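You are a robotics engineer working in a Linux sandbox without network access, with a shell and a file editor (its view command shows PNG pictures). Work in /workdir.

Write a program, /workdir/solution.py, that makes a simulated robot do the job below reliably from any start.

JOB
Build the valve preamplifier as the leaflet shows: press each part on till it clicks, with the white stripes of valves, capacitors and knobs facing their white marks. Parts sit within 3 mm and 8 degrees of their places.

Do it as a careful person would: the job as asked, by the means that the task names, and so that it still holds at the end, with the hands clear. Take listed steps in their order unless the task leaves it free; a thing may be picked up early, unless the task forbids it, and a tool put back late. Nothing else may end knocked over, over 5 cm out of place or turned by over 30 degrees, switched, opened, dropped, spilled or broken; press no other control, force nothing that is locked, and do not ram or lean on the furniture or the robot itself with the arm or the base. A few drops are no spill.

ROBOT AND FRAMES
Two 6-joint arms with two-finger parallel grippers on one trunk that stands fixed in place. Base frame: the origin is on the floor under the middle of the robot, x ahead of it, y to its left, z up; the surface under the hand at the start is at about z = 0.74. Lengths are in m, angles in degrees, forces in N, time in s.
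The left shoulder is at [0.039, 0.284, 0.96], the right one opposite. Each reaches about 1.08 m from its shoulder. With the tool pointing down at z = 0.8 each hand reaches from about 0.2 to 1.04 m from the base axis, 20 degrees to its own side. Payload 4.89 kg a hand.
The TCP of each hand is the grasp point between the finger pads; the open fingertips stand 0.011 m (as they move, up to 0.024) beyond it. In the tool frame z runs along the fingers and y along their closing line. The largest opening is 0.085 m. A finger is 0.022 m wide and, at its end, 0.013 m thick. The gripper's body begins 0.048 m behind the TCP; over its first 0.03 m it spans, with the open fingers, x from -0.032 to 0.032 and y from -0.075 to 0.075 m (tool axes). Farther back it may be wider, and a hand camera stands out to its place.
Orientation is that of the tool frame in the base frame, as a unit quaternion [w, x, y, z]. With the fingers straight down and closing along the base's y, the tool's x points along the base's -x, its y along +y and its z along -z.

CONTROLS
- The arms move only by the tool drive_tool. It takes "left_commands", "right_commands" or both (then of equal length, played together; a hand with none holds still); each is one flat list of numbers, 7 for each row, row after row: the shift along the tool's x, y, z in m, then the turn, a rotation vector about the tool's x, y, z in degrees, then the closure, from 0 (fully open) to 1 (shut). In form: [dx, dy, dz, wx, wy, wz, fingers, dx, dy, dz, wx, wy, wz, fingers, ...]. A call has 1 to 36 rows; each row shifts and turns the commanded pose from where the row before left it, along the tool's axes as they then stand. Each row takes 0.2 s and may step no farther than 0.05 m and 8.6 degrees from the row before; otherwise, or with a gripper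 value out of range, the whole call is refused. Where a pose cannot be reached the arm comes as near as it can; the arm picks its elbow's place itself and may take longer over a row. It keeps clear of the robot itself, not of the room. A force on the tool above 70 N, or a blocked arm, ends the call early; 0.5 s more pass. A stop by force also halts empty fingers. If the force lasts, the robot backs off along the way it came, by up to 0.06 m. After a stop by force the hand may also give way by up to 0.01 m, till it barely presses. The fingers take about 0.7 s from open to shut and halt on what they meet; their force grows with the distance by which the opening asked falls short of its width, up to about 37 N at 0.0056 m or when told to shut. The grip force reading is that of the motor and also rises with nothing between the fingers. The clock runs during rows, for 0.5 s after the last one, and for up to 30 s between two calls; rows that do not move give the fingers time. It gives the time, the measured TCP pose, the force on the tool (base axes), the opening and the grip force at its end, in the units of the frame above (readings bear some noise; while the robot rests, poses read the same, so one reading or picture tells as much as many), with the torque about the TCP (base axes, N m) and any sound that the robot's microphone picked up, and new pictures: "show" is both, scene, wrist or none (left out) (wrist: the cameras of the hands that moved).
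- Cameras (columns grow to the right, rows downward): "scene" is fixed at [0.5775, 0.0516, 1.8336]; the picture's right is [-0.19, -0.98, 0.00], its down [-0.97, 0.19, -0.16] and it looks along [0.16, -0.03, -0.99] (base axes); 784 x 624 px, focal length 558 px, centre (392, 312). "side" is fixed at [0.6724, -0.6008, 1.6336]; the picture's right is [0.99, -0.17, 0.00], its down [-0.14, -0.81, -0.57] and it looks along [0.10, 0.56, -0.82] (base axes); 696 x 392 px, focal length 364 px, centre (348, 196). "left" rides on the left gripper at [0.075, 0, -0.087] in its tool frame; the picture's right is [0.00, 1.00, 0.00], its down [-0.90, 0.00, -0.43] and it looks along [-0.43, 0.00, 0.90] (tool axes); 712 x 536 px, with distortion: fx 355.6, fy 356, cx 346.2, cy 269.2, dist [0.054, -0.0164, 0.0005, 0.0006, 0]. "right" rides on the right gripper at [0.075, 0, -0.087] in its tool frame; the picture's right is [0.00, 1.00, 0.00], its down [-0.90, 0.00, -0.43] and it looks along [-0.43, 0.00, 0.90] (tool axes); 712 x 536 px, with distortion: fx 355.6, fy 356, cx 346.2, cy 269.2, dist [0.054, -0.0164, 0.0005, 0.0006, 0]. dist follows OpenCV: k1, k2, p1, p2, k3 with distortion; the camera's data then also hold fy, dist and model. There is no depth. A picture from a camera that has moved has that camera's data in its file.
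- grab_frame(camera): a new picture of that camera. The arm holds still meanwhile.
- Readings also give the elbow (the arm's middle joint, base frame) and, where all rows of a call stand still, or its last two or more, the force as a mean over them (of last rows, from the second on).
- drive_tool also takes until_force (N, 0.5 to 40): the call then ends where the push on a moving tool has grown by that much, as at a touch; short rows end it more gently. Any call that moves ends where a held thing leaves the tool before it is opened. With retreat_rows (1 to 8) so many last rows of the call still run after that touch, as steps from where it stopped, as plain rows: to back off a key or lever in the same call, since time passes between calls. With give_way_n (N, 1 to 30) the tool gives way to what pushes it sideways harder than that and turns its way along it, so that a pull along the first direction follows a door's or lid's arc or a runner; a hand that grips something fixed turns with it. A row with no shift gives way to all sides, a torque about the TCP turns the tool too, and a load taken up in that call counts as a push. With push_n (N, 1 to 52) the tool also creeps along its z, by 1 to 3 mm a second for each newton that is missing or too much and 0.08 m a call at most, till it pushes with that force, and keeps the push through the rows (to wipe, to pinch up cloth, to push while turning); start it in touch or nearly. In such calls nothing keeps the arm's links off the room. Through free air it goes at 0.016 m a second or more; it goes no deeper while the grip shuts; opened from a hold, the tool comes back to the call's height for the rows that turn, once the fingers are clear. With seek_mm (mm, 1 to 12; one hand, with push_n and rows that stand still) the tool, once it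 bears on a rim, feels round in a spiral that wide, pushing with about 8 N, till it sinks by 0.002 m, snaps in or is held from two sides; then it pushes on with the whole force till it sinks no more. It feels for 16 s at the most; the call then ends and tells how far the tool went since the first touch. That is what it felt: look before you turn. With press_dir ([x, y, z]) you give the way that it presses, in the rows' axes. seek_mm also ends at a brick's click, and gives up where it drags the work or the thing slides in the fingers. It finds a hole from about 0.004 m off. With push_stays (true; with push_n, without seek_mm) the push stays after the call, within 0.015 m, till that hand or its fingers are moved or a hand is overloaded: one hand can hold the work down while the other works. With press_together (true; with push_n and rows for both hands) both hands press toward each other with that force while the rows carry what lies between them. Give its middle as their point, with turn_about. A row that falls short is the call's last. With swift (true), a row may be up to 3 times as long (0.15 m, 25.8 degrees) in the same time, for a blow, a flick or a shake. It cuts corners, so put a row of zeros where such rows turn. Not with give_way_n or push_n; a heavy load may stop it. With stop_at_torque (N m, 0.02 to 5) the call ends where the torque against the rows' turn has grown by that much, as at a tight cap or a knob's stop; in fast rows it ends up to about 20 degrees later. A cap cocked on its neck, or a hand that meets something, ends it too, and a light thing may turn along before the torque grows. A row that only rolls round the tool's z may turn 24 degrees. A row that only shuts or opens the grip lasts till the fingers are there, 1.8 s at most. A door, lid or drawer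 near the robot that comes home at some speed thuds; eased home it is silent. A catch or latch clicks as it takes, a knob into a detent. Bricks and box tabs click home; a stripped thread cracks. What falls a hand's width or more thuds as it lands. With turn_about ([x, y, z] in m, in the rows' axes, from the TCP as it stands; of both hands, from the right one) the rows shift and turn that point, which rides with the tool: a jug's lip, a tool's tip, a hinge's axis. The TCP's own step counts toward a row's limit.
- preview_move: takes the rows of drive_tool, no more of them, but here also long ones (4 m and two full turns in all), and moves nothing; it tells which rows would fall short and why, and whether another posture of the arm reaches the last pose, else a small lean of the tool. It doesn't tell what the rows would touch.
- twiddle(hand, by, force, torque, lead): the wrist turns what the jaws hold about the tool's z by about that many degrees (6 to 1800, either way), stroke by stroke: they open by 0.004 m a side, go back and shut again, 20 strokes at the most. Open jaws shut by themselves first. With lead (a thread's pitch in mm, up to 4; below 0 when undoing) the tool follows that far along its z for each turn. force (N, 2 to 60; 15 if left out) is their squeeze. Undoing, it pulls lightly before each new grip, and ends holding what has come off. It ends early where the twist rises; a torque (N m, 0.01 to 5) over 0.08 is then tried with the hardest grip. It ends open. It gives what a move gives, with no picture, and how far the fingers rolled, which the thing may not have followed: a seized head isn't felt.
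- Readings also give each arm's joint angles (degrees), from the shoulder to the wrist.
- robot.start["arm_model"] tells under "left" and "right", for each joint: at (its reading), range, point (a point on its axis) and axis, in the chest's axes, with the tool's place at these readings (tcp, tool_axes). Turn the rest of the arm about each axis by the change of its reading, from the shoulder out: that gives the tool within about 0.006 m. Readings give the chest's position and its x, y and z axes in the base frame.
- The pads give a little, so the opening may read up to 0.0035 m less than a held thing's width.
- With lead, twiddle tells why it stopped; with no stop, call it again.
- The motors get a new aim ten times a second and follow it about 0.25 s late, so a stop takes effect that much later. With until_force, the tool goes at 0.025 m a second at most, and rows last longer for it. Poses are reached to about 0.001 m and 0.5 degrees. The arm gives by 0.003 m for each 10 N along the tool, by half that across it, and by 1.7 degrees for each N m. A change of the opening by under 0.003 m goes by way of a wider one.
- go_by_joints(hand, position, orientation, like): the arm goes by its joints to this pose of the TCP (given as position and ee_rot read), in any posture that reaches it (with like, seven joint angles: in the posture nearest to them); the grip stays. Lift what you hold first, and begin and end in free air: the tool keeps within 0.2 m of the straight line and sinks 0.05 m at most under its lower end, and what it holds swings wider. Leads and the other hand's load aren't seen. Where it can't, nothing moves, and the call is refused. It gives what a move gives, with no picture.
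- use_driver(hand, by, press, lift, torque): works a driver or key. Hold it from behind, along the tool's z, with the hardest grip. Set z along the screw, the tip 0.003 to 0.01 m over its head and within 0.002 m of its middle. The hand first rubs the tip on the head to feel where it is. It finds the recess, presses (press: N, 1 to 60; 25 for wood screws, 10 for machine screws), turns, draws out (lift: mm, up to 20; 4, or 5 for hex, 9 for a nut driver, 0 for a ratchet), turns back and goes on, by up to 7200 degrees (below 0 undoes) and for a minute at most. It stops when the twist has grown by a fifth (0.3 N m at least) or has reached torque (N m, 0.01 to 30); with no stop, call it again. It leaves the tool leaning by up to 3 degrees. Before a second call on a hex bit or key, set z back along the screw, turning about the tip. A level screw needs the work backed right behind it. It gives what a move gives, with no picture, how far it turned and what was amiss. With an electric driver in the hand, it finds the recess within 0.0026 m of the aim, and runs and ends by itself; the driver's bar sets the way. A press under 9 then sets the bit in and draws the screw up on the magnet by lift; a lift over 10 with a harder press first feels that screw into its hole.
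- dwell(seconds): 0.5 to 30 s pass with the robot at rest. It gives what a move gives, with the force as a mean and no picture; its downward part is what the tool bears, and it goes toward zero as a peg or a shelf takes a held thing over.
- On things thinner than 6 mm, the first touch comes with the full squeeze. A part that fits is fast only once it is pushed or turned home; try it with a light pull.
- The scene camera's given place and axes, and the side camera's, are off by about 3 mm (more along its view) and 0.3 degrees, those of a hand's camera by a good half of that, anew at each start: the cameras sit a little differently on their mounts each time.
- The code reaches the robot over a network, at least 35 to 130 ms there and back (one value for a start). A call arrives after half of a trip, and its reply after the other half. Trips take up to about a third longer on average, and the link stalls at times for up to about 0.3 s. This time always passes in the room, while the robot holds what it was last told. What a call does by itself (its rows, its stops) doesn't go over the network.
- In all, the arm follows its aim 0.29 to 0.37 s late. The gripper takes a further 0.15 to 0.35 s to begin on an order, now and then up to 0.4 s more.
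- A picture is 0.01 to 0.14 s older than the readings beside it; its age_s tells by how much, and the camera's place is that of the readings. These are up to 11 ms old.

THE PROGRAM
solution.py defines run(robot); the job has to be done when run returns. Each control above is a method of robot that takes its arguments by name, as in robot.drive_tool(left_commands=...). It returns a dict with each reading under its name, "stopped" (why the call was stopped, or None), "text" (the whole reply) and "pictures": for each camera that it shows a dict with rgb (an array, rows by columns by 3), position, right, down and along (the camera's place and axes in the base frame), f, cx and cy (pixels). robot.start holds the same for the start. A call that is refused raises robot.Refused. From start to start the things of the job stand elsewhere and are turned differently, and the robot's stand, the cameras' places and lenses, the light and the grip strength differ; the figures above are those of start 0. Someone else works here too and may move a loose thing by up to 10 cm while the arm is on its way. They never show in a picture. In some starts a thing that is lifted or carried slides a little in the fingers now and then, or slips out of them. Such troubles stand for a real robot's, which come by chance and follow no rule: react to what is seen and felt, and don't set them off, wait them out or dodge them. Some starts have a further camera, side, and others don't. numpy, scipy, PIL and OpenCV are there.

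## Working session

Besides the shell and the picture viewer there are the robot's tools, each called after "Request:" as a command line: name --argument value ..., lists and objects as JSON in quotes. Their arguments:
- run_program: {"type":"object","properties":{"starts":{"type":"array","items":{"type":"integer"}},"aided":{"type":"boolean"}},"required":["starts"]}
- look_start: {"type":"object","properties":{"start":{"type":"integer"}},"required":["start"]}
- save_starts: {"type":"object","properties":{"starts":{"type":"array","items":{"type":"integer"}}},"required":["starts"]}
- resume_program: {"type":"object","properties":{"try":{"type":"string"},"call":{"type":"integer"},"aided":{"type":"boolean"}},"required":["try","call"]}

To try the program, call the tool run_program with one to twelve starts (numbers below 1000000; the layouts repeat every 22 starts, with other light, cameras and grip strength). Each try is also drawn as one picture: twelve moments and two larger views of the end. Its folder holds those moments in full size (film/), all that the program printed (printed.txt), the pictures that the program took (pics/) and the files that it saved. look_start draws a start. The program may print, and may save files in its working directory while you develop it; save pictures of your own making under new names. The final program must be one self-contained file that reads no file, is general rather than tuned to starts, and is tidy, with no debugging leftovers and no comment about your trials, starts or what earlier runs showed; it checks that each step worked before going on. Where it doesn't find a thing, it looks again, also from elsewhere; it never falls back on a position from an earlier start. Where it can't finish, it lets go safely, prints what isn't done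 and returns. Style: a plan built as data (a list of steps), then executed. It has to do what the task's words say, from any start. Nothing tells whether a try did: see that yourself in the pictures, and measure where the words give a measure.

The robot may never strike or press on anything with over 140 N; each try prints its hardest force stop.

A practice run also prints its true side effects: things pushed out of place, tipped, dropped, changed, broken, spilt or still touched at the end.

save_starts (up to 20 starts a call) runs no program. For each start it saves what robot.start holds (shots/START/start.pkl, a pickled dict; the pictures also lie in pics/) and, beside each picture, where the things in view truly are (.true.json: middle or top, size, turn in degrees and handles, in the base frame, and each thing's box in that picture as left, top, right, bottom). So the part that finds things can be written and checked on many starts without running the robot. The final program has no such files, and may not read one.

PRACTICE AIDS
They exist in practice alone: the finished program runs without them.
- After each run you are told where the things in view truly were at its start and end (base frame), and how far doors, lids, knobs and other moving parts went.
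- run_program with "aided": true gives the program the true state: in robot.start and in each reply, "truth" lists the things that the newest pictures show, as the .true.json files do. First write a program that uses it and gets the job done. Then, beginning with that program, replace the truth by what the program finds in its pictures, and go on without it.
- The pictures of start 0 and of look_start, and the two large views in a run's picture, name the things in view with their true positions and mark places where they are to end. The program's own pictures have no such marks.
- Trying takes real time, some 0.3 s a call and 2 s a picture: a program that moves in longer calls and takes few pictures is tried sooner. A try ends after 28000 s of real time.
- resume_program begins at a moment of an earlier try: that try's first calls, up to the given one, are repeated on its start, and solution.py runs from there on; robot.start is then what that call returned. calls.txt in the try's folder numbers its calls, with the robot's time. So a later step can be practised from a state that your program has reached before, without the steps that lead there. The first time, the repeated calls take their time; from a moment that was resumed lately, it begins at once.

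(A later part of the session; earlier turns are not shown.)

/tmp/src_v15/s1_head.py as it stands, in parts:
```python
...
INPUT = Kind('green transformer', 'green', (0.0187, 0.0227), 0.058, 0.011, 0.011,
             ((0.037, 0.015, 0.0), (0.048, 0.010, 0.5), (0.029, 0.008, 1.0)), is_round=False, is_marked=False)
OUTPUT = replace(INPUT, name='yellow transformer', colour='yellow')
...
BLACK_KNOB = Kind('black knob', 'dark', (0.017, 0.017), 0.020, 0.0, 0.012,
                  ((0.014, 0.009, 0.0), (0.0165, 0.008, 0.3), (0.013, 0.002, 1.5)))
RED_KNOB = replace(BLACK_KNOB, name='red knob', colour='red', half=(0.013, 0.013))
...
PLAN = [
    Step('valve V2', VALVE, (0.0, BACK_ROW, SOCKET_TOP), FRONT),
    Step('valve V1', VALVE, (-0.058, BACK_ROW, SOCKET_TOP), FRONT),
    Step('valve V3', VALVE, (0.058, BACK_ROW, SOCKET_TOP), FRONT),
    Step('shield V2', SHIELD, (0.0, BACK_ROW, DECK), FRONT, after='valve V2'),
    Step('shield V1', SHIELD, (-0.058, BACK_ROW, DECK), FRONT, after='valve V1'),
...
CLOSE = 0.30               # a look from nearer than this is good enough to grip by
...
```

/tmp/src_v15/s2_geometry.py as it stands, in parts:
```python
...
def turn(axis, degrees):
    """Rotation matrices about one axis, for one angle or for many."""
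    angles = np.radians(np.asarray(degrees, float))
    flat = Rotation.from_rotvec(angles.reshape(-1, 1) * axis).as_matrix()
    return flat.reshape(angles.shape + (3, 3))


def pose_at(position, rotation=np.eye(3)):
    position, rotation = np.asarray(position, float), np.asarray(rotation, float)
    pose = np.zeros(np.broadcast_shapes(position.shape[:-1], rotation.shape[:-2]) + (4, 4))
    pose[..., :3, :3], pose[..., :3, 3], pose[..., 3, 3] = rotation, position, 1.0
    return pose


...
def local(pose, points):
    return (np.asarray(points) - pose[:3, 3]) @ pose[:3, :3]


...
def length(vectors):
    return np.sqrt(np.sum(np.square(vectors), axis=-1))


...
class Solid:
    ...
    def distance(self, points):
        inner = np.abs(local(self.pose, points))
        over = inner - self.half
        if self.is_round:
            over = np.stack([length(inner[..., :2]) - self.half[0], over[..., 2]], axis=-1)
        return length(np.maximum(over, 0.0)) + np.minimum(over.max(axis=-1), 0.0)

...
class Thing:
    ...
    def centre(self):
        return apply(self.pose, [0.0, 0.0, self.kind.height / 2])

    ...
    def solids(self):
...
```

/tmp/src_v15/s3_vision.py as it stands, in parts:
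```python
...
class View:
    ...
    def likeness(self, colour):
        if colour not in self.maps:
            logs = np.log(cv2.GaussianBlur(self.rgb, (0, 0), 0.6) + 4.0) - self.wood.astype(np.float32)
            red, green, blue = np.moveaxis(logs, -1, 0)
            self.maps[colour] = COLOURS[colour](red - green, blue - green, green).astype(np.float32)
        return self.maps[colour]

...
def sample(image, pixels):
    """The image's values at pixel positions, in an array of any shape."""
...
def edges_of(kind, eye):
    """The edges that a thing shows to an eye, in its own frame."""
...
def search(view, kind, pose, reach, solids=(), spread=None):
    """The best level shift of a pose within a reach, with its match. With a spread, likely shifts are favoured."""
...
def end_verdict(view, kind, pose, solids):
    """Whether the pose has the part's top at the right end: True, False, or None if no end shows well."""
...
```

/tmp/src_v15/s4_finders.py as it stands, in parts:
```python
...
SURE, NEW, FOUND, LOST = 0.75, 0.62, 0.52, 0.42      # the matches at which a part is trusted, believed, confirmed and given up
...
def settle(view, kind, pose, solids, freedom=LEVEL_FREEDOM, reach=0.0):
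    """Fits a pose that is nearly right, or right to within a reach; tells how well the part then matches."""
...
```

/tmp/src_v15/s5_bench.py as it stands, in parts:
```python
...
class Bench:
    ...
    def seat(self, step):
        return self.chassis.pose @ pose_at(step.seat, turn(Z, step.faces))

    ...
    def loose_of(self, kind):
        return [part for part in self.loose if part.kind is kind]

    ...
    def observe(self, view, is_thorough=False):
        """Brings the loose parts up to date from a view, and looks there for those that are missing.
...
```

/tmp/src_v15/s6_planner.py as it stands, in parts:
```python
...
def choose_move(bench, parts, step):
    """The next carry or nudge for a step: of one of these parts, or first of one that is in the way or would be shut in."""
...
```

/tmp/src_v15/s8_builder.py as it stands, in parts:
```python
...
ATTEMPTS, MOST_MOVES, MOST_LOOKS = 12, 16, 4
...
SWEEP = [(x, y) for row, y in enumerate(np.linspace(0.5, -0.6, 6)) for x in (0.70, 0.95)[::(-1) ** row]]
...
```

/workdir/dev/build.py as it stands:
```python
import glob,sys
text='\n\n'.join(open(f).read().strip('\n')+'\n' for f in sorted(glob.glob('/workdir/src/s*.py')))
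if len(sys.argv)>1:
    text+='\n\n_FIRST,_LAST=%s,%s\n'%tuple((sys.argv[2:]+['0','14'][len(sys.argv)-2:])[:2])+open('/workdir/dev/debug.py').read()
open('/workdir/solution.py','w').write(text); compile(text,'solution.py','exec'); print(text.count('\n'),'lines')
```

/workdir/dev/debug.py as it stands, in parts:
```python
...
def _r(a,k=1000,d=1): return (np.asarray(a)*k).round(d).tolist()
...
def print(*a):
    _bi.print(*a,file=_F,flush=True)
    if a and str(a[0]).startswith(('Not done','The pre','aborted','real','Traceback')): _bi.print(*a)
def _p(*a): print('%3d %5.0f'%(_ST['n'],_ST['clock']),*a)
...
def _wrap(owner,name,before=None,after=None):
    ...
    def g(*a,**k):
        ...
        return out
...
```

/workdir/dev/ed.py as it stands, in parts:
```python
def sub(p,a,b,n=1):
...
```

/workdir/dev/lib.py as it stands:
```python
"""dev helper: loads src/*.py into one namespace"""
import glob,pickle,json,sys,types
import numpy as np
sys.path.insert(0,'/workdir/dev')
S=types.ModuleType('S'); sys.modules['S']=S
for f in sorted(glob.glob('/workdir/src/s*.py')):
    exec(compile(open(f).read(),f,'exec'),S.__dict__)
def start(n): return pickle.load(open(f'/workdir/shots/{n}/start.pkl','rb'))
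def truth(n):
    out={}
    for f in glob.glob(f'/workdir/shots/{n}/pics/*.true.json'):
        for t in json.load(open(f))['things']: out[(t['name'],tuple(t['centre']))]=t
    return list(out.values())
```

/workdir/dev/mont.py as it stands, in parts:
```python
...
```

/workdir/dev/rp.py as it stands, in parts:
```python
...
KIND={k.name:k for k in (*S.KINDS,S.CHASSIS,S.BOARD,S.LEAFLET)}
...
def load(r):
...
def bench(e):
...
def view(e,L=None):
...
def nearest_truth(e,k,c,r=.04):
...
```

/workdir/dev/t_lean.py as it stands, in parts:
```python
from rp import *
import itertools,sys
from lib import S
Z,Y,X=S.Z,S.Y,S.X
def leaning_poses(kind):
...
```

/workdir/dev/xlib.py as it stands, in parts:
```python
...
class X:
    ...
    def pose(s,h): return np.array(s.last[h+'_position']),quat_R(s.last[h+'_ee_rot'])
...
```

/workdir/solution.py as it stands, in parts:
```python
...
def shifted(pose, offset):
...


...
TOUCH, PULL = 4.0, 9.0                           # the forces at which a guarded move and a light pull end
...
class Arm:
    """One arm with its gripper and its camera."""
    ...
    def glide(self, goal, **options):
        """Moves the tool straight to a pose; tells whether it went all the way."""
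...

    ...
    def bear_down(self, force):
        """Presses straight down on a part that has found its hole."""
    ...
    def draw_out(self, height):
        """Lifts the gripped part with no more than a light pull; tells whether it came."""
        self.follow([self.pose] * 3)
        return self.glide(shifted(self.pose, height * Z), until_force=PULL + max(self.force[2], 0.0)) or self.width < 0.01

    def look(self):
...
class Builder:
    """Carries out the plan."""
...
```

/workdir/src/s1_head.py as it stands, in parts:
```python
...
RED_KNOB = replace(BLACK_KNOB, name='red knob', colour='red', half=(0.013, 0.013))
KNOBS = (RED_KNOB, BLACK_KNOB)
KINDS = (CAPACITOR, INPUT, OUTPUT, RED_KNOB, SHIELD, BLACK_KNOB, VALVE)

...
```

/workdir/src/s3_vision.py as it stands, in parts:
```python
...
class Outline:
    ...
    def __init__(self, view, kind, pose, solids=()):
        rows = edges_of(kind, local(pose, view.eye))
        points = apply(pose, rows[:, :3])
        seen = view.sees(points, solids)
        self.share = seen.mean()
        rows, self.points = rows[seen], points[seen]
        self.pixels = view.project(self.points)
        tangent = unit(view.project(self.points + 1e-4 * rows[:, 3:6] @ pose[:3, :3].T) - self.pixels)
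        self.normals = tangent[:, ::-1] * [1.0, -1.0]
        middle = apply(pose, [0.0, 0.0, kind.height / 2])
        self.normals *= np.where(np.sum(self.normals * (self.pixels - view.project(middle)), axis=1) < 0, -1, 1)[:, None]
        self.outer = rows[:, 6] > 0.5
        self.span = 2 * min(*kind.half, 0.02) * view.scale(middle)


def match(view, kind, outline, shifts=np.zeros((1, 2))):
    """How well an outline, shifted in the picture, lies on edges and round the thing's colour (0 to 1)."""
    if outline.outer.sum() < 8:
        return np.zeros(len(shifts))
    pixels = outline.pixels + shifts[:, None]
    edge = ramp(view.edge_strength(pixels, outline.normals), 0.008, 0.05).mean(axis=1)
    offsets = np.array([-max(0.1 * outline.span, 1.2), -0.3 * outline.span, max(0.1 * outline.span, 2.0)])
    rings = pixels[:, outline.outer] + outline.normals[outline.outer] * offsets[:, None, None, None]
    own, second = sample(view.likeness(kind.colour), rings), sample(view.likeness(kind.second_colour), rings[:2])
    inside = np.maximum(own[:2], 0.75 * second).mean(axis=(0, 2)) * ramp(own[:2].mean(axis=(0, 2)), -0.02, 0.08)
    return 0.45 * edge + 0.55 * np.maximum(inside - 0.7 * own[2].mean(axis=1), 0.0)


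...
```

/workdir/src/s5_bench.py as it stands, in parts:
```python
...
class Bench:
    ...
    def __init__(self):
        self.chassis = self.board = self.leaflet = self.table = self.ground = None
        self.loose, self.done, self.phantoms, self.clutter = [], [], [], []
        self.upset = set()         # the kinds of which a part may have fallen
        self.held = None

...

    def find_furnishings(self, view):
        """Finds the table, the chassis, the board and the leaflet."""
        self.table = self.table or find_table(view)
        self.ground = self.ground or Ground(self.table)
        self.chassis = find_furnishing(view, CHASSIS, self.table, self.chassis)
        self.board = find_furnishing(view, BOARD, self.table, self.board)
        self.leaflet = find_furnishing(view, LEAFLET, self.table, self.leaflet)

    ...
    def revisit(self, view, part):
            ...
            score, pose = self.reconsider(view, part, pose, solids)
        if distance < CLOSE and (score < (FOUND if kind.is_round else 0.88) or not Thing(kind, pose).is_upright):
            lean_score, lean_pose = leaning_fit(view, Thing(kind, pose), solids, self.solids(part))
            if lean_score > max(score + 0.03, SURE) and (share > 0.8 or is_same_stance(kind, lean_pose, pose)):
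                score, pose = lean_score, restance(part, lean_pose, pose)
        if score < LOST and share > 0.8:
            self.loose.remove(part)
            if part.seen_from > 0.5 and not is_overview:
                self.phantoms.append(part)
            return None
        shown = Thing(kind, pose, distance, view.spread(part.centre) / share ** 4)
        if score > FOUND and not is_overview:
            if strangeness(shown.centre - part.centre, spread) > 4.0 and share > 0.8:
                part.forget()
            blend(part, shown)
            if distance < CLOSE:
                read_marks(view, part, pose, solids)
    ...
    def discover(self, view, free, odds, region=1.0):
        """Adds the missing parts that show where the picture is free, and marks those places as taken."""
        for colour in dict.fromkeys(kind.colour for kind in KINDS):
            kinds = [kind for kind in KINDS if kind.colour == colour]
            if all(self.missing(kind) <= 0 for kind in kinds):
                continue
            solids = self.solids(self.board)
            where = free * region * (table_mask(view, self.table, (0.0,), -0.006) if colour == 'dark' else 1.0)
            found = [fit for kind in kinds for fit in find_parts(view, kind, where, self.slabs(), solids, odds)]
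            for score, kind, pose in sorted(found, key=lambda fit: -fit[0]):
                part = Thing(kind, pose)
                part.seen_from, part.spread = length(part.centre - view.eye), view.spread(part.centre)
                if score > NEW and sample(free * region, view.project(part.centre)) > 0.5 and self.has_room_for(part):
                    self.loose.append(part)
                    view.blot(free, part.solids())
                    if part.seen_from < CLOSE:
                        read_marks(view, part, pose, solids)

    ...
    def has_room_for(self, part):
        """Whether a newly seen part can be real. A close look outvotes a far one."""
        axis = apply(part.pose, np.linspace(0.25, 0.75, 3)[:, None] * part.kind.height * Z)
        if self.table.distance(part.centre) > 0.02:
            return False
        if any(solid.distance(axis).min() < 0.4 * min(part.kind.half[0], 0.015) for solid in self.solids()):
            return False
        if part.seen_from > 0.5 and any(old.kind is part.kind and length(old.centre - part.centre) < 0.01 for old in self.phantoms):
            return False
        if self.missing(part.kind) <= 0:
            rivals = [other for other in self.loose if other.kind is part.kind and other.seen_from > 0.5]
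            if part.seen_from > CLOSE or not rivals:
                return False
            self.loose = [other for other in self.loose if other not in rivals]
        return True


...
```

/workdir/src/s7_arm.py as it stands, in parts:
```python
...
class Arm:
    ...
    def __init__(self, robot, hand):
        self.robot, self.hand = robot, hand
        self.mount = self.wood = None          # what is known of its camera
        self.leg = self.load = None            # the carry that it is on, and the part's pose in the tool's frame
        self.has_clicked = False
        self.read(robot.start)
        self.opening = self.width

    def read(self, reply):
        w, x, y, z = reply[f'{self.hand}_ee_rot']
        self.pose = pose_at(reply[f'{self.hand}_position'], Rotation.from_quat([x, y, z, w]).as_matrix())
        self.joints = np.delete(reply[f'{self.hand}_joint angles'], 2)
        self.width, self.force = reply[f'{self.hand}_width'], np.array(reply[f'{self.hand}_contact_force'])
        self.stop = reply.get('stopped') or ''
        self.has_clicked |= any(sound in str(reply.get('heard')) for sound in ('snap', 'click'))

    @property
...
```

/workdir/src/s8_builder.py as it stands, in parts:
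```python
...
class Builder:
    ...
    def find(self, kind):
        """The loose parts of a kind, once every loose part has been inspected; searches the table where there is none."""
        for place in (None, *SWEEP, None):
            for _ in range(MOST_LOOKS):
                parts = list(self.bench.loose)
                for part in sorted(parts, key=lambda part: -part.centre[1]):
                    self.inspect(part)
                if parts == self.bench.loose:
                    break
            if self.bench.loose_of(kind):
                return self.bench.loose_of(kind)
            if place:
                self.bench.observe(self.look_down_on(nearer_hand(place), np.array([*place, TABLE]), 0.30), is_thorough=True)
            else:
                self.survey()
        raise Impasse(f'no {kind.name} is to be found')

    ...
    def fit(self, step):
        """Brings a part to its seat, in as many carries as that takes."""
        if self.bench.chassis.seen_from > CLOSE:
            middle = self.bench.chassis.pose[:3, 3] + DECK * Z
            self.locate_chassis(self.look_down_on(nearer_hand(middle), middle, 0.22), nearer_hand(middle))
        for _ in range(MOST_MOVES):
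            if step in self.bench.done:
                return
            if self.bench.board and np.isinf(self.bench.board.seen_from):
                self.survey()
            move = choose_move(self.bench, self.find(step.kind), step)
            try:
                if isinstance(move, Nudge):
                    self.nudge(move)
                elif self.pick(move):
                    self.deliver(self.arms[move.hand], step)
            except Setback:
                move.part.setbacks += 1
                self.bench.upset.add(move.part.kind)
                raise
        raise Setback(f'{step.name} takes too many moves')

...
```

```bash
cd /workdir; cat src/s6*
```

```text
# ------------------------------------------------------------------ choosing grips and routes

HOVER = 0.10          # the hand comes down on a place from this high, and leaves it so
SLACK = 0.009         # the fingers open by this much more than a part is wide
REGRIP = 3.0          # the cost of setting a part down on the way
NUDGE = 3.0           # the cost of pushing it along the table
AWKWARD = 5.0         # the least cost of a grip that only serves to lay a part down elsewhere


@dataclass(frozen=True)
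class Grip:
    tool: np.ndarray       # the tool's pose in the part's frame
    width: float           # between the pads when they hold the part
    opening: float         # between the pads as they come and go
    is_awkward: bool = False


@dataclass(frozen=True)
class Leg:
    """One carry: from where a part is to its seat, or to a resting place on the way there."""
    part: Thing
    hand: str
    grip: Grip
    goal: np.ndarray
    is_last: bool
    cost: float


@dataclass(frozen=True)
class Nudge:
    """A push with the shut fingers, which slides or rolls a part to where it can be gripped."""
    part: Thing
    hand: str
    tool: np.ndarray       # where the hand comes down
    way: np.ndarray        # by how much the part is to move


def side_grips(kind):
    """Grips across a part, with the pads flat on its sides, and their costs. Those from below mirror those from above."""
    azimuths = range(0, 360, 15 if kind.is_round else 90)
    for (height, depth, cost), azimuth, tilt in itertools.product(kind.grips, azimuths, range(-165, 181, 15)):
        width, rotation = 2 * kind.half[azimuth % 180 == 0], turn(Z, azimuth) @ DOWNWARD @ turn(Y, tilt)
        height = kind.height - height if abs(tilt) > 90 else height
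        tool = pose_at(height * Z + (depth - fingertip(width)) * rotation[:, 2], rotation)
        yield Grip(tool, width, width + SLACK), cost + 0.5 * (min(abs(tilt), 180 - abs(tilt)) / 45.0) ** 2


def skewed_grips(kind, half):
    """Shallow grips across a part that lies with its x down: near an end, or askew, so that it turns as the fingers close."""
    heights, width = (0.005, kind.height / 2, kind.height - 0.005), 2 * half[1]
    depths = (0.006, 0.002) if kind.is_round else (0.016 - half[0], 0.010 - half[0])
    for height, depth, lean, flip, skew in itertools.product(
            heights, depths, np.arange(-50.0, 51.0, 10.0), (1, -1), np.arange(-36.0, 37.0, 12.0)):
        along = turn(Y, lean) @ X
        rotation = turn(X, skew) @ np.stack([cross(flip * Y, along), flip * Y, along], axis=1)
        span = width / np.cos(np.radians(skew)) + 0.022 * abs(np.tan(np.radians(skew)))
        middle = height * Z + min(depth, 0.0) * X
        tool = pose_at(middle + (max(depth, 0.0) - fingertip(width)) * rotation[:, 2], rotation)
        if height == heights[1] or not skew:
            yield Grip(tool, width, span + SLACK), (depth == depths[1]) + 0.5 * (height != heights[1]) + (skew / 24.0) ** 2


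def end_grips(kind, half):
    """Grips on both ends of a part that lies with its x down, above its pins or on their tips."""
    rim = 0.0063 if kind is CAPACITOR else half[0] - 0.010
    holds = [(kind.height, -rim, aside, 6.0 + 100.0 * abs(aside)) for aside in (-0.009, 0.0, 0.009)]
    holds += [(kind.height + kind.pins, depth, aside, cost + 200.0 * abs(aside)) for depth, cost in ((0.008, 1.0), (0.004, 2.0))
              for aside in (-0.003, 0.0, 0.003) if kind is CAPACITOR]
    for (span, depth, aside, cost), lean, flip, skew in itertools.product(
            holds, np.arange(-55.0, 56.0, 5.0), (1, -1), np.arange(-24.0, 25.0, 8.0)):
        rotation = turn(X, skew) @ np.stack([cross(flip * Z, radial(lean)), flip * Z, radial(lean)], axis=1)
        tool = pose_at((kind.height - span / 2) * Z + rotation @ [aside, 0.0, depth - fingertip(span)], rotation)
        yield Grip(tool, span, span + SLACK + 0.00025 * abs(skew)), cost + (skew / 16.0) ** 2


def awkward_grips(kind):
    """The grips that only serve to move a lying part, for each side on which it may lie."""
    for spin, half in ((0.0, kind.half), (90.0, kind.half[::-1]))[:1 if kind.is_round else 2]:
        for grip, cost in itertools.chain(skewed_grips(kind, half), () if kind is VALVE else end_grips(kind, half)):
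            if grip.opening < FULL_OPENING:
                yield replace(grip, tool=spun(np.eye(4), spin) @ grip.tool), AWKWARD + cost


@lru_cache(maxsize=None)
def grips_of(kind):
    """All grips that leave the part clear of the gripper's links, as arrays: tool poses, widths and openings, costs."""
    body, grips = Solid(np.eye(4), kind.half, 0.0, kind.height, kind.is_round), []
    for grip, cost in itertools.chain(side_grips(kind), awkward_grips(kind)):
        centres, radii = hand_balls(round(grip.width, 3), round(fingertip(grip.width), 4))
        behind = centres[:, 2] < fingertip(grip.width) - 0.040
        if np.min(body.distance(apply(grip.tool, centres[behind])) - radii[behind]) > 0.0005:
            grips.append((grip.tool, (grip.width, grip.opening), cost))
    return tuple(np.array(column) for column in zip(*grips))


def access_costs(hand, tools, width, opening, solids, own):
    """What it costs to come down to each tool pose with open fingers; infinite where the hand cannot."""
    costs = np.full(len(tools), np.inf)
    lifts = np.array([0.0, HOVER, 0.02, 0.05])
    alive = np.nonzero(tools[:, 2, 2] < -0.15)[0]
    for lift in lifts[:2]:
        alive = alive[within_limits(inverse_kinematics(hand, shifted(tools[alive], lift * Z)))]
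    costs[alive] = 0.0
    for lift in lifts:
        if not len(alive):
            break
        poses = shifted(tools[alive], lift * Z)
        joints = inverse_kinematics(hand, poses)
        centres, radii = robot_balls(hand, poses, joints, opening, fingertip(width))
        is_pad = radii == 0.0
        gaps = np.minimum(clearance(centres[:, is_pad], radii[is_pad], solids, 0.008),
                          clearance(centres[:, ~is_pad], radii[~is_pad], solids + own_body(hand), 0.011) - 0.003)
        cost = 3.0 * (1.0 - gaps / 0.008) ** 2 + 0.04 * np.maximum(30.0 - joints[:, 2], 0.0) + 0.002 * np.abs(joints[:, 5])
        cost[(gaps < 0.0015) | (clearance(centres, radii, own, 0.001) < 0.001)] = np.inf
        costs[alive] = np.maximum(costs[alive], cost)
        alive = alive[np.isfinite(cost)]
    return costs


def is_accessible(hand, tool, grip, solids):
    return np.isfinite(access_costs(hand, tool[None], grip.width, grip.opening, solids, [])[0])


def grip_costs(kind, poses, solids, wanted):
    """The cost of each wanted grip, with each hand, on a part at each of these poses, which differ only in yaw."""
    grips, gaps, _ = grips_of(kind)
    costs = np.full((len(poses), len(SIDES), len(grips)), np.inf)
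    own = Thing(kind, poses[0]).solids() if len(poses) == 1 or (kind.is_round and abs(poses[0][2, 2]) > 0.98) else ()
    for gap in np.unique(gaps[wanted], axis=0):
        chosen = wanted & np.all(gaps == gap, axis=1)
        tools = (np.array(poses)[:, None] @ grips[chosen]).reshape(-1, 4, 4)
        keys = np.round(tools[:, :3].reshape(-1, 12), 4) @ np.sqrt(np.arange(2.0, 14.0)) ** np.pi
        _, firsts, copies = np.unique(keys, return_index=True, return_inverse=True)
        for index, hand in enumerate(SIDES):
            costs[:, index, chosen] = access_costs(hand, tools[firsts], *gap, solids, own)[copies].reshape(len(poses), -1)
    return costs.reshape(len(poses), -1)


def level_spin(part):
    """The spin that suits the way in which grips are laid out: a lying part's x (or a box's y) down, an upturned one's x ahead."""
    if abs(part.pose[2, 2]) > 0.98:
        return bearing(part.pose[0, :3]) if part.kind.is_round and not part.is_upright else 0.0
    return bearing(-part.pose[2, :3]) if part.kind.is_round else 180.0 * (part.pose[2, :2].sum() > 0.0)


def pick_costs(part, solids):
    """The cost of each grip, with each hand, on a part where it is. Awkward grips count only if no other is cheap."""
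    (grips, _, own_costs), pose = grips_of(part.kind), spun(part.pose, level_spin(part))
    tools, tip = (pose @ grips)[:, :3], [0.0, 0.0, 0.02, 1.0]
    doubts = 4.0 * sum((length((tools - snag[:3]) @ tip) < 0.006) * (np.abs(tools[:, :, 1] @ snag[:3, 1]) > 0.94)
                       for snag in part.snags) ** 2
    for limit in (AWKWARD, np.inf):
        costs = grip_costs(part.kind, [pose], solids, own_costs < limit)[0] + np.tile(own_costs + doubts, len(SIDES))
        if costs.min() < AWKWARD or not part.is_lying:
            break
    return costs


def free_spots(bench, solids, count=8):
    """Roomy places on the bare table, well apart and away from its edge."""
    is_bare = cv2.erode(bench.ground.is_bare.astype(np.uint8), np.ones((7, 7))) > 0
    grid = bench.ground.cells[is_bare][::2]
    grid = grid[(grid[:, 0] < 0.95) & (np.abs(grid[:, 1]) < 0.57)]
    room = np.min([solid.distance(grid + 0.01 * Z) for solid in solids], axis=0)
    inset = -bench.table.distance(grid)
    merit = np.minimum(room, 0.085) + 0.7 * np.minimum(inset, 0.14) - 0.25 * grid[:, 0] - 0.04 * np.abs(grid[:, 1])
    merit[(inset < 0.07) | (room < 0.045)] = -np.inf
    spots = []
    while len(spots) < count and np.isfinite(merit.max()):
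        spots.append(grid[merit.argmax()])
        merit[length(grid - spots[-1]) < 0.11] = -np.inf
    return spots


def resting_places(bench, part, solids):
    """Groups of poses in which a part can be set down; those of a group differ only in yaw."""
    kind, yaws = part.kind, turn(Z, np.arange(0.0, 360.0, 15.0))
    spots = free_spots(bench, solids)
    if kind is CAPACITOR:
        feet = [hole for hole, (_, _, radius) in zip(holes_of(bench.board), BOARD_HOLES)
                if radius < kind.half[0] - 0.001 and all(solid.distance(hole + 0.026 * Z) > 0.02 for solid in solids)]
    else:
        feet = [spot + kind.pins * Z for spot in spots]
    groups = [pose_at(foot, yaws) for foot in feet]
    if not part.is_upright:
        side = int(not kind.is_round and abs(part.pose[2, 1]) > 0.7)
        lying = yaws @ turn(Y, 90.0) @ turn(Z, -90.0 * side)
        groups += [pose_at(spot + kind.half[side] * Z - lying[:, :, 2] * kind.height / 2, lying) for spot in spots]
    if part.pose[2, 2] < -0.98:
        groups += [pose_at(spot + kind.height * Z, yaws @ DOWNWARD) for spot in spots[:4]]
    return groups


def plan_leg(bench, part, step, bound=np.inf, is_early=False):
    """The first carry of the cheapest route to the step's seat; None if there is none under the bound.

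    A part that is moved early only goes to a place where the finished build would leave it in reach.
    """
    kind, spin, solids = part.kind, level_spin(part), bench.solids(part)
    grips, gaps, own_costs = grips_of(kind)
    start = pick_costs(part, solids)
    if start.min() >= bound:
        return None
    is_exact = own_costs < AWKWARD
    is_wanted = is_exact | np.isin(np.arange(len(grips)), np.argsort(start)[:4] % len(grips))
    own_costs = np.tile(own_costs, len(SIDES))
    seats = spun(bench.seat(step), [spin] if kind.is_marked else np.arange(0.0, 360.0, 15.0 if kind.is_round else 180.0))
    seat_costs = grip_costs(kind, seats, solids, is_exact)
    finish = seat_costs.min(axis=0)
    direct = finish if (part.knows_face or not kind.is_marked) and not is_early else np.full(len(start), np.inf)
    via, places, rests = np.full(len(start), np.inf), np.zeros((0, 4, 4)), np.zeros((0, len(start)))
    ideal = start.min() + REGRIP + np.min(own_costs + finish)
    if is_early:
        solids = solids + part.solids() + solids_of(Thing(later.kind, bench.seat(later)) for later in PLAN)
    for group in resting_places(bench, part, solids) if ideal < min(bound, np.min(start + direct)) else ():
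        places = np.concatenate([places, group])
        rests = np.vstack([rests, grip_costs(kind, group, solids, is_exact if group[0, 2, 2] > 0.9 else is_wanted)])
        extra = REGRIP + 2.0 * (places[:, 2, 2] < 0.9)
        if kind.is_marked and not part.knows_face:
            # The unseen side is turned toward the robot, and in any case away from where it is.
            extra = extra + 0.7 * (1.0 + places[:, 0, 0]) + 3.0 * (places[:, :3, 0] @ spun(part.pose, spin)[:3, 0] > 0.55)
        for _ in range(4):
            totals = rests + (extra + np.min(rests + own_costs + np.minimum(finish, via), axis=1))[:, None]
            via = totals.min(axis=0)
        if np.min(start + via) < ideal + 1.5 + 0.01 * len(places):
            break
    costs = start + np.minimum(direct, via)
    best = np.argmin(costs)
    if costs[best] >= bound:
        return None
    hand, index = divmod(best, len(grips))
    is_last = direct[best] <= via[best]
    goal = seats[seat_costs[:, best].argmin()] if is_last else places[totals[:, best].argmin()]
    grip = Grip(spun(np.eye(4), spin) @ grips[index], *gaps[index], not is_exact[index])
    return Leg(part, list(SIDES)[hand], grip, spun(goal, -spin), is_last, costs[best])


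def best_leg(bench, parts, step):
    best = None
    for part in sorted(parts, key=lambda part: (not part.is_upright, part.setbacks)):
        leg = plan_leg(bench, part, step, best.cost + 2.0 * (best.part.setbacks - part.setbacks) if best else np.inf)
        best = leg or best
    return best


def early_leg(bench, part):
    return plan_leg(bench, part, bench.open_steps(part.kind)[0], is_early=True)


PUSH_TURNS = np.array([turn(Z, yaw) @ turn(Y, tilt) @ turn(Z, roll) @ DOWNWARD for yaw in range(0, 360, 15)
                       for tilt in (8, 18, 28, 38, 50) for roll in range(0, 360, 30)])
RUN_UP = 0.005        # the gap between the fingers and a part before they push it
MOST_NUDGES = 4


def push_starts(part, skin, heading, height):
    """Poses of the shut hand just behind a part, with its tip so high, in which the fingers do not overhang the part."""
    turns = PUSH_TURNS[PUSH_TURNS[:, :, 2] @ heading > -0.25]
    centres, radii = hand_balls(0.0, round(fingertip(0.0), 4))
    points, along = centres[radii == 0.0] @ np.swapaxes(turns, 1, 2), turns[:, :, 2]
    rises = height - points[..., 2].min(axis=1)
    places = part.centre + along * ((rises - height - 0.007) / along[:, 2])[:, None]
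    places[:, 2] = skin[:, 2].min() + rises
    points = points + places[:, None]
    lead = np.where(points[..., 2] < skin[:, 2].max() + 0.003, points @ heading, -np.inf).max(axis=1)
    return pose_at(places + ((skin @ heading).min() - RUN_UP - lead)[:, None] * heading, turns)


def plan_nudge(bench, part):
    """The push after which a part is cheapest to grip; None if none is worth its cost."""
    solids, skin = bench.solids(part), part.skin()
    bound = pick_costs(part, solids).min() - NUDGE
    if bound < AWKWARD or part.nudges >= MOST_NUDGES:
        return None
    lengthwise = part.pose[:3, 2] if part.is_lying else part.pose[:3, 0]
    headings = radial(bearing(lengthwise) + np.arange(0.0, 360.0, 30.0 if part.kind.is_round and not part.is_lying else 90.0))
    least_gap, best = min(min(solid.distance(skin).min() for solid in solids) - 0.001, 0.002), None
    for heading in headings:
        tools = np.concatenate([push_starts(part, skin, heading, height) for height in (0.007, 0.012, 0.016)])
        costs = np.array([access_costs(hand, tools, 0.0, 0.0, solids, part.solids()) for hand in SIDES])
        costs += 40.0 * (tools[:, 2, 3] + fingertip(0.0) * tools[:, 2, 2] - skin[:, 2].min())
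        for distance in np.arange(0.015, 0.125, 0.015):
            moved = Thing(part.kind, shifted(part.pose, distance * heading))
            if (min(solid.distance(skin + distance * heading).min() for solid in solids) < least_gap
                    or bench.table.distance(moved.centre) > max(bench.table.distance(part.centre), -0.06)
                    or any(slab.is_under(part.centre) != slab.is_under(moved.centre) for slab in bench.slabs())):
                break
            for row, hand in zip(costs, SIDES):
                alive = np.isfinite(row)
                ends = shifted(tools[alive], (distance + RUN_UP) * heading)
                row[alive] += 0.2 * access_costs(hand, ends, 0.0, 0.0, solids, [])
            if not np.isfinite(costs.min()):
                break
            cost = costs.min() + pick_costs(moved, solids).min() + 15.0 * distance
            if cost < bound:
                hand, index = np.unravel_index(costs.argmin(), costs.shape)
                bound, best = cost, Nudge(part, list(SIDES)[hand], tools[index], distance * heading)
    return best


def soon_shut_in(bench):
    """The loose parts near the chassis that are awkward to grip, or will be much harder to grip when their turn comes."""
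    solids = bench.solids(*bench.loose)
    for part in bench.loose:
        if bench.chassis.solids()[0].distance(part.centre) < 0.16:
            last = max(index for index, step in enumerate(PLAN) if step.kind is part.kind)
            built = solids_of(Thing(step.kind, bench.seat(step)) for step in PLAN[:last] if step not in bench.done)
            near_misses = [twisted(part.pose, np.array([ahead, 0.0, 0.0, 0.0, 0.0, yaw]), part.centre)
                           for ahead, yaw in itertools.product((-0.002, 0.002), (-0.06, 0.06))]
            later = max(pick_costs(replace(part, pose=pose), solids + built).min() for pose in near_misses)
            if later > 3.5 and later > min(pick_costs(part, solids).min() + 1.5, AWKWARD):
                yield part


def in_the_way_of(bench, part):
    """The loose parts round one that cannot be gripped because of them, the most hindering first."""
    others = [other for other in bench.loose if other is not part and length(other.centre - part.centre) < 0.28]
    if not np.isfinite(pick_costs(part, bench.solids(part, *others)).min()):
        return []
    return sorted(others, key=lambda other: (pick_costs(part, bench.solids(part, other)).min(),
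                                             length(other.centre - part.centre)))


def worthwhile_moves(bench, parts, step):
    """The moves that would further a step, the most urgent first; None stands for one that cannot be made."""
    leg = best_leg(bench, parts, step)
    if leg is None:
        yield from (early_leg(bench, other) for part in parts for other in in_the_way_of(bench, part))
        yield from (plan_nudge(bench, part) for part in parts)
    elif leg.is_last:
        for other in soon_shut_in(bench):
            if other is not leg.part:
                yield plan_nudge(bench, other) or early_leg(bench, other)
    elif leg.grip.is_awkward:
        yield plan_nudge(bench, leg.part)
    yield leg


def choose_move(bench, parts, step):
    """The next carry or nudge for a step: of one of these parts, or first of one that is in the way or would be shut in."""
    move = next(filter(None, worthwhile_moves(bench, parts, step)), None)
    if move is None:
        for part in parts:
            part.forget()
        raise Setback(f'no grip brings a {step.kind.name} to its seat')
    return move


# ------------------------------------------------------------------ choosing where to look from

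LOOK_TURNS = np.array([turn(Z, yaw) @ DOWNWARD @ turn(Y, tilt) @ turn(X, lean) for yaw in range(0, 360, 20)
                       for tilt in range(-75, 31, 15) for lean in (-25, 0, 25)])
LOW_AIR = Solid(pose_at([1.0, 0.0, TABLE]), (0.45, 1.0), 0.0, 0.07)      # where an unknown thing might stand


def look_poses(hand, target, distances, solids):
    """Tool poses from which the hand's camera looks at a point: poses, joint angles and the camera's places."""
    tools = np.concatenate([pose_at(target - LOOK_TURNS @ (CAMERA_SEAT + distance * CAMERA_AXIS), LOOK_TURNS)
                            for distance in distances])
    joints = inverse_kinematics(hand, tools)
    usable = within_limits(joints) & (joints[:, 2] > 20.0) & (tools[:, 2, :3] @ CAMERA_AXIS < -0.45)
    if usable.any():
        balls = robot_balls(hand, tools[usable], joints[usable], FULL_OPENING)
        usable[usable] = clearance(*balls, [*solids, *own_body(hand), LOW_AIR]) > 0.02
    tools = tools[usable]
    return tools, joints[usable], tools[:, :3, 3] + tools[:, :3, :3] @ CAMERA_SEAT


def open_questions(part):
    """Points of a part, with their normals, whose sight would tell what is still unknown about it."""
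    kind, points, normals = part.kind, [], []
    if not part.knows_top and kind not in (VALVE, SHIELD):
        points += [kind.height * Z, 0.0 * Z] * 6
        normals += [Z, -Z] * 6
    if not part.knows_face and kind.is_marked:
        if kind in KNOBS or (kind is CAPACITOR and part.is_upright):
            sides, height = [Z], kind.height
        else:
            sides, height = unseen_sides(part), 0.011 if kind is VALVE else 0.03
        points += [height * Z + side * [*kind.half, 0.0] for side in sides]
        normals += list(sides)
    points, normals = np.reshape(points, (-1, 3)), np.reshape(normals, (-1, 3))
    return apply(part.pose, points + 0.001 * normals), normals @ part.pose[:3, :3].T


def unseen_sides(part):
    """Directions round a part, in its frame, from which it has not yet been searched for its stripe."""
    sides = RING[::2]
    if not part.blank_sides:
        return sides
    return sides[(sides @ part.pose[:3, :3].T @ np.transpose(part.blank_sides)).max(axis=1) < np.cos(np.radians(4.0))]


def plan_look(bench, part, postures):
    """The hand and tool pose that best show a part and what is unknown about it; None if none would help."""
    solids = bench.solids(part)
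    near = [solid for solid in solids if solid.distance(part.centre) < 0.12]
    points, normals = open_questions(part)
    skin = part.solids()[0].skin(0.03)
    best = None
    for hand, (posture, is_active) in postures.items():
        tools, joints, eyes = look_poses(hand, part.centre, (0.17, 0.21, 0.25), solids + part.solids())
        ways = unit(eyes[:, None] - points)
        telling = ramp(np.sum(ways * normals, axis=-1), 0.3, 0.6)
        effort = (np.abs(joints - posture).max(axis=1) / 150.0 + 0.6 * (not is_active)
                  + 10.0 * length(eyes - part.centre) + 1.5 * (1.0 - unit(eyes - part.centre)[:, 2]))
        for eye in part.looks:
            effort += 5.0 * ramp(-angle_between(eyes - part.centre, eye - part.centre), -35.0, -10.0)
        gains = 10.0 * telling.sum(axis=1) / max(telling.shape[1], 1)
        for index in np.argsort(effort - gains)[:120]:
            if best and gains[index] - effort[index] < best[0]:
                break
            hidden = np.zeros(len(points) + len(skin), bool)
            for solid in near:
                hidden |= solid.hides(eyes[index], np.vstack([points, skin + 0.002 * Z]))
            gain = 10.0 * (telling[index] @ ~hidden[:len(points)]) / max(len(points), 1)
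            merit = gain - effort[index] - 6.0 * hidden[len(points):].mean()
            if (gain > 0.5 or part.seen_from > CLOSE or not part.knows_stance) and (best is None or merit > best[0]):
                best = merit, hand, tools[index], eyes[index]
    return best and best[1:]


# ------------------------------------------------------------------ paths through free air

def smoothstep(value):
    value = np.clip(value, 0.0, 1.0)
    return value * value * (3.0 - 2.0 * value)


def plan_path(hand, start, goal, width, solids, load=None):
    """Tool poses from one pose to another, by the joints, raised or drawn in where things are in the way."""
    first, last = inverse_kinematics(hand, start), inverse_kinematics(hand, goal)
    share, best, solids = np.linspace(0.0, 1.0, 61)[:, None], None, solids + own_body(hand)
    for rise, draw in ((0, 0), (3, 0), (6, 0), (10, 0), (5, 15), (15, 0), (10, 30), (20, 20)):
        delay = 0.12 if rise else 0.0
        detour = np.array([0.0, -rise - 0.55 * draw, draw, -rise + 0.45 * draw, 0.0, 0.0])
        joints = (first + (last - first) * smoothstep((share - delay) / (1.0 - 2.0 * delay))
                  + detour * smoothstep(np.minimum(share, 1.0 - share) / 0.3))
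        tools = forward_kinematics(hand, joints)[0]
        centres, radii = robot_balls(hand, tools, joints, width)
        if load is not None:
            centres = np.concatenate([centres, load @ np.swapaxes(tools[:, :3, :3], 1, 2) + tools[:, None, :3, 3]], axis=1)
            radii = np.concatenate([radii, np.zeros(len(load))])
        gaps = clearance(centres, radii, [*solids, LOW_AIR])
        shortfall = min(0.02, gaps[0] - 0.002, gaps[-1] - 0.002) - gaps.min()
        if best is None or shortfall < best[0]:
            best = shortfall, joints, clearance(centres, radii, solids)[1:].min() - min(gaps[0], 0.002)
        if shortfall <= 0.0:
            break
    if best[2] < 0.0:
        raise Setback('there is no free way for the arm')
    return best[1]
```

```bash
cd /workdir; cat dev/ed.py; cat > /tmp/t157.py <<'E'
from rp import *
L=load((18,157)); k=KIND['green transformer']
for n in (179,181,204,206,208):
    e=L[n]; v=view(e,L); b=bench(e); t=nearest_truth(e,k,np.array([.871,-.435,.775])); sol=b.solids(*b.loose_of(k),b.board)
    P=S.pose_at([.871,-.435,.74+.058],S.turn(S.Z,t['yaw']+90)@S.DOWNWARD)
    s,p=S.settle(v,k,S.search(v,k,P,.006,sol)[1],sol); 
    print(n,'true pose scores %.2f'%s,(1000*(p[:3,3]-P[:3,3])).round(),S.end_verdict(v,k,p,sol),end=' | ')
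    t0=time.time(); b.observe(v,True); print([(q.centre.round(3),q.pose[2,2].round(2),round(q.certainty,2),q.knows_top) for q in b.loose_of(k)],'%.1f'%(time.time()-t0))
E
dev/dv < /tmp/t157.py
```

```text
def sub(p,a,b,n=1):
    p='/workdir/src/'+[f for f in __import__('os').listdir('/workdir/src') if f.startswith(p)][0]
    s=open(p).read(); assert a in s,(p,a); assert n==0 or s.count(a)==n,(p,a,s.count(a)); open(p,'w').write(s.replace(a,b))
def block(p,start,end,new):
    p='/workdir/src/'+[f for f in __import__('os').listdir('/workdir/src') if f.startswith(p)][0]
    s=open(p).read(); i=s.index(start); j=s.index(end,i+1) if end else len(s); open(p,'w').write(s[:i]+new+s[j:])
179 true pose scores 0.75 [-5. -1.  0.] True | [(array([ 0.863, -0.434,  0.78 ]), np.float64(1.0), 0.0, False)] 2.6
181 true pose scores 0.53 [-0.  1.  0.] True | [] 1.5
204 true pose scores 0.64 [-1. -1.  0.] True | [] 1.4
206 true pose scores 0.67 [1. 1. 0.] True | [] 1.4
208 true pose scores 0.67 [ 0. -1.  0.] True | [] 1.3
```

```bash
cd /workdir; cat > /tmp/e.py <<'E'
import sys; sys.path.insert(0,'/workdir/dev')
from ed import *
sub('s3',"""        rows = edges_of(kind, local(pose, view.eye))
        points""","""        eye = local(pose, view.eye)
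        rows = edges_of(kind, eye)
        points""")
sub('s3',"""        self.outer = rows[:, 6] > 0.5
""","""        self.outer = rows[:, 6] > 0.5
        self.on_plate = (rows[self.outer, 2] < 0.002) & (eye[2] < 0.0 and kind in TRANSFORMERS)    # its dark underside shows
""")
sub('s3',"""    inside = np.maximum(own[:2], 0.75 * second)""","""    if outline.on_plate.any():
        own[:2] = np.maximum(own[:2], outline.on_plate * sample(view.likeness('dark'), rings[:2]))
    inside = np.maximum(own[:2], 0.75 * second)""")
sub('s1',"KNOBS = (RED_KNOB, BLACK_KNOB)\n","KNOBS, TRANSFORMERS = (RED_KNOB, BLACK_KNOB), (INPUT, OUTPUT)\n")
E
python3 /tmp/e.py; python3 dev/build.py debug; dev/dv < /tmp/t157.py
```

```text
2441 lines
179 true pose scores 0.80 [-5. -1.  0.] True | [(array([ 0.863, -0.434,  0.78 ]), np.float64(1.0), 0.0, False)] 2.4
181 true pose scores 0.89 [-0.  1.  0.] True | [(array([ 0.871, -0.435,  0.769]), np.float64(-1.0), np.float64(0.26), True)] 1.6
204 true pose scores 0.76 [-1. -1.  0.] True | [(array([ 0.87 , -0.436,  0.769]), np.float64(-1.0), 0.0, True)] 1.9
206 true pose scores 0.72 [1. 1. 0.] True | [] 1.8
208 true pose scores 0.80 [ 0. -1.  0.] True | [(array([ 0.871, -0.436,  0.769]), np.float64(-1.0), 0.0, False)] 1.9
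```

```bash
cd /workdir; cat > /tmp/e.py <<'E'
import sys; sys.path.insert(0,'/workdir/dev')
from ed import *
sub('s5',"        self.loose, self.done, self.phantoms, self.clutter = [], [], [], []\n",
"        self.loose, self.done, self.clutter = [], [], []\n        self.phantoms = []         # far sightings that a close look did not bear out, each with that look's place\n")
sub('s5',"self.phantoms.append(part)","self.phantoms.append((part, view.eye))")
sub('s5',"""                if score > NEW and sample(free * region""","""                part.looks = [eye for old, eye in self.phantoms if old.kind is kind and length(old.centre - part.centre) < 0.01]
                if score > NEW and sample(free * region""")
sub('s5',"""        if part.seen_from > 0.5 and any(old.kind is part.kind and length(old.centre - part.centre) < 0.01 for old in self.phantoms):
""","""        if part.seen_from > 0.5 and len(part.looks) > 1:
""")
sub('s5','''"""Whether a newly seen part can be real. A close look outvotes a far one."""''','''"""Whether a newly seen part can be real. Close looks outvote far ones."""''')
sub('s8',"for place in (None, *SWEEP, None):","for place in (None, None, *SWEEP, None):")
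# pops
sub('s7',"""        self.has_clicked = False
""","""        self.has_clicked = False
        self.pop_place = None                  # where the tool was when a part was heard to pop loose
""")
sub('s7',"""        self.has_clicked |= any(sound in str(reply.get('heard')) for sound in ('snap', 'click'))
""","""        for sound in re.findall('snap|click|pop', str(reply.get('heard'))):
            self.has_clicked, self.pop_place = (False, self.pose[:3, 3]) if sound == 'pop' else (True, None)
""")
sub('s1',"import itertools\n","import itertools\nimport re\n")
sub('s5',"""    def find_furnishings(""","""    def loosen(self, place):
        \"\"\"Takes the outermost mounted part at a place for a loose one again.\"\"\"
        steps = [step for step in self.done if all(later.after != step.name for later in self.done)]
        parts = {step: Thing(step.kind, self.seat(step), CLOSE, knows_top=True, knows_face=True) for step in steps}
        step = min(steps, key=lambda step: parts[step].solids()[0].distance(place), default=None)
        if step and length(parts[step].centre - place) < 0.10:
            self.done.remove(step)
            self.loose.append(parts[step])

    def find_furnishings(""")
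sub('s8',"""        for _ in range(MOST_MOVES):
            if step in self.bench.done:
""","""        for _ in range(MOST_MOVES):
            for arm in self.arms.values():
                if arm.pop_place is not None:
                    self.bench.loosen(arm.pop_place)
                    arm.pop_place = None
            if step in self.bench.done:
""")
E
python3 /tmp/e.py; python3 dev/build.py debug; grep -n "^class Thing" -A75 src/s2*; dev/dv <<'E'
from rp import *
L=load((18,157)); k=KIND['green transformer']
e=L[181]; v=view(e,L); b=bench(e); b.observe(v); p=b.loose_of(k)[0]; b.ground.is_bare[:]=True
for i in range(4):
    t0=time.time(); m=S.choose_move(b,[p],S.PLAN[6]); print(type(m).__name__,m.hand,m.cost,m.is_last,m.goal[:3,2:].round(2).T,'tool z',(p.pose@m.grip.tool)[:3,2].round(2),'%.1f'%(time.time()-t0))
    if m.is_last: break
    if m.part is p: p.pose=m.goal
    else: m.part.pose=m.goal; print(m.part.kind.name)
E
```

```text
2459 lines
131:class Thing:
132-    kind: Kind
133-    pose: np.ndarray
134-    seen_from: float = np.inf      # distance of the nearest look at it
135-    spread: np.ndarray = field(default_factory=lambda: 0.005 ** 2 * np.eye(2))     # covariance of its x and y
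136-    certainty: float = 0.0         # by how much, in all, close looks have favoured its stance over any other
137-    knows_top: bool = False        # which end is its top
138-    knows_face: bool = False       # which way its stripe points
139-    blank_sides: list = field(default_factory=list)   # directions from which no stripe showed
140-    looks: list = field(default_factory=list)         # places from which it was inspected
141-    snags: list = field(default_factory=list)         # tool poses at which the hand failed to get hold of it
142-    setbacks: int = 0
143-    nudges: int = 0
144-
145-    @property
146-    def centre(self):
147-        return apply(self.pose, [0.0, 0.0, self.kind.height / 2])
148-
149-    @property
150-    def is_upright(self):
151-        return self.pose[2, 2] > 0.98
152-
153-    @property
154-    def is_lying(self):
155-        return abs(self.pose[2, 2]) < 0.5
156-
157-    @property
158-    def knows_stance(self):
159-        return self.certainty > 0.15
160-
161-    @property
162-    def is_known(self):
163-        return self.seen_from < CLOSE and self.knows_stance and self.knows_top and self.knows_face
164-
165-    def is_under(self, point):
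166-        return np.all(np.abs(local(self.pose, point)[:2]) < self.kind.half)
167-
168-    def forget(self):
169-        """Doubts all but its rough place."""
170-        self.seen_from, self.spread, self.certainty = np.inf, 0.005 ** 2 * np.eye(2), 0.0
171-        self.knows_top, self.knows_face, self.blank_sides, self.looks = False, False, [], self.looks[-1:]
172-
173-    def solids(self):
174-        kind = self.kind
175-        solids = [Solid(self.pose, kind.half, 0.0, kind.height, kind.is_round)]
176-        if kind.pins:
177-            solids.append(Solid(self.pose, [0.005 if kind is CAPACITOR else 0.009] * 2, -kind.pins, 0.0, True))
178-        if kind is CHASSIS:
179-            halves = {VALVE: (0.0195, 0.0195), INPUT: (0.023, 0.017), OUTPUT: (0.023, 0.017),
180-                      CAPACITOR: (0.0135, 0.0135), RED_KNOB: (0.004, 0.004), BLACK_KNOB: (0.004, 0.004)}
181-            solids += [Solid(self.pose @ pose_at([*step.seat[:2], 0.0]), halves[step.kind], DECK,
182-                             SOCKET_TOP, step.kind.is_round) for step in PLAN if step.kind in halves]
183-        return solids
184-
185-    def skin(self, spacing=0.008):
186-        return np.vstack([solid.skin(spacing) for solid in self.solids()])
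187-
188-
189-def solids_of(things):
190-    return [solid for thing in things for solid in thing.solids()]
191-
192-
193-def clearance(points, radii, solids, enough=0.03):
194-    """For each set of balls (sets x balls x 3), its least distance to the table and the solids."""
195-    axes, reach = np.ascontiguousarray(np.moveaxis(points, -1, 0)), radii + enough
196-    gaps = np.minimum((axes[2] - radii).min(axis=1) - TABLE, enough)
197-    low, high = (axes - reach).min(axis=2).T, (axes + reach).max(axis=2).T
198-    for solid in solids:
199-        centre, extent = solid.centre, solid.extent
200-        sets = np.nonzero(np.all((centre + extent > low) & (centre - extent < high), axis=1))[0]
201-        if len(sets):
202-            rows, balls = np.nonzero(axes[2, sets] < centre[2] + extent[2] + reach)
203-            for axis in (0, 1):
204-                is_near = np.abs(axes[axis, sets[rows], balls] - centre[axis]) < extent[axis] + reach[balls]
205-                rows, balls = rows[is_near], balls[is_near]
206-            np.minimum.at(gaps, sets[rows], solid.distance(points[sets[rows], balls]) - radii[balls])
Leg right 11.59459465671345 False [[ 0.26  0.97  0.  ]
 [ 0.74 -0.42  0.76]] tool z [ 0.47  0.17 -0.87] 7.9
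Leg right 5.006548028340781 False [[ 0.    0.    1.  ]
 [ 0.75 -0.27  0.75]] tool z [-0.22 -0.84 -0.5 ] 0.6
Leg left 0.48043768454743574 True [[0.   0.   1.  ]
 [0.85 0.15 0.81]] tool z [ 0.13 -0.48 -0.87] 10.5
```

```bash
cd /workdir; cat > /tmp/e.py <<'E'
import sys; sys.path.insert(0,'/workdir/dev')
from ed import *
sub('s5',"""        parts = {step: Thing(step.kind, self.seat(step), CLOSE, knows_top=True, knows_face=True) for step in steps}
""","""        parts = {step: Thing(step.kind, self.seat(step), CALM, certainty=1.0, knows_top=True, knows_face=True) for step in steps}
""".replace('CALM','self.chassis.seen_from'))
sub('s7',"""        return self.glide(shifted(self.pose, height * Z), until_force=PULL + max(self.force[2], 0.0)) or self.width < 0.01
""","""        has_come = self.glide(shifted(self.pose, height * Z), until_force=PULL + max(self.force[2], 0.0)) or self.width < 0.01
        if has_come:
            self.pop_place = None
        return has_come
""")
E
python3 /tmp/e.py; cat >> dev/debug.py <<'E'
_wrap(Bench,'loosen',lambda b,p:list(b.done),lambda o,c,b,p:_p('   LOOSENED',[s.name for s in c if s not in b.done]))
E
python3 dev/build.py debug; cat >> solution.py <<'E'
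_ph=Arm.push_home
def _t(a,f):
    if f==18.0:
        z=a.pose[:3,3].copy(); a.bear_down(26.0); _p('   BEAR',_r(a.pose[:3,3]-z),a.force,a.has_clicked,a.stop)
        if a.has_clicked: return True
    return _ph(a,f)
Arm.push_home=_t
_fin=Builder.finish; _FK=set()
def _f(B,a,st):
    _fin(B,a,st)
    odd=int(B.robot.start['left_position'][0]*1e4)%2
    if st.name not in _FK and st.name in (('valve V3','shield V2','transformer INPUT','knob BASS'),('shield V3','left capacitor','knob LEVEL','transformer OUTPUT'))[odd] and a.pop_place is None:
        _FK.add(st.name); a.pop_place=B.bench.seat(st)[:3,3]+st.kind.height*.7*Z
Builder.finish=_f
E
```

```text
2463 lines
```

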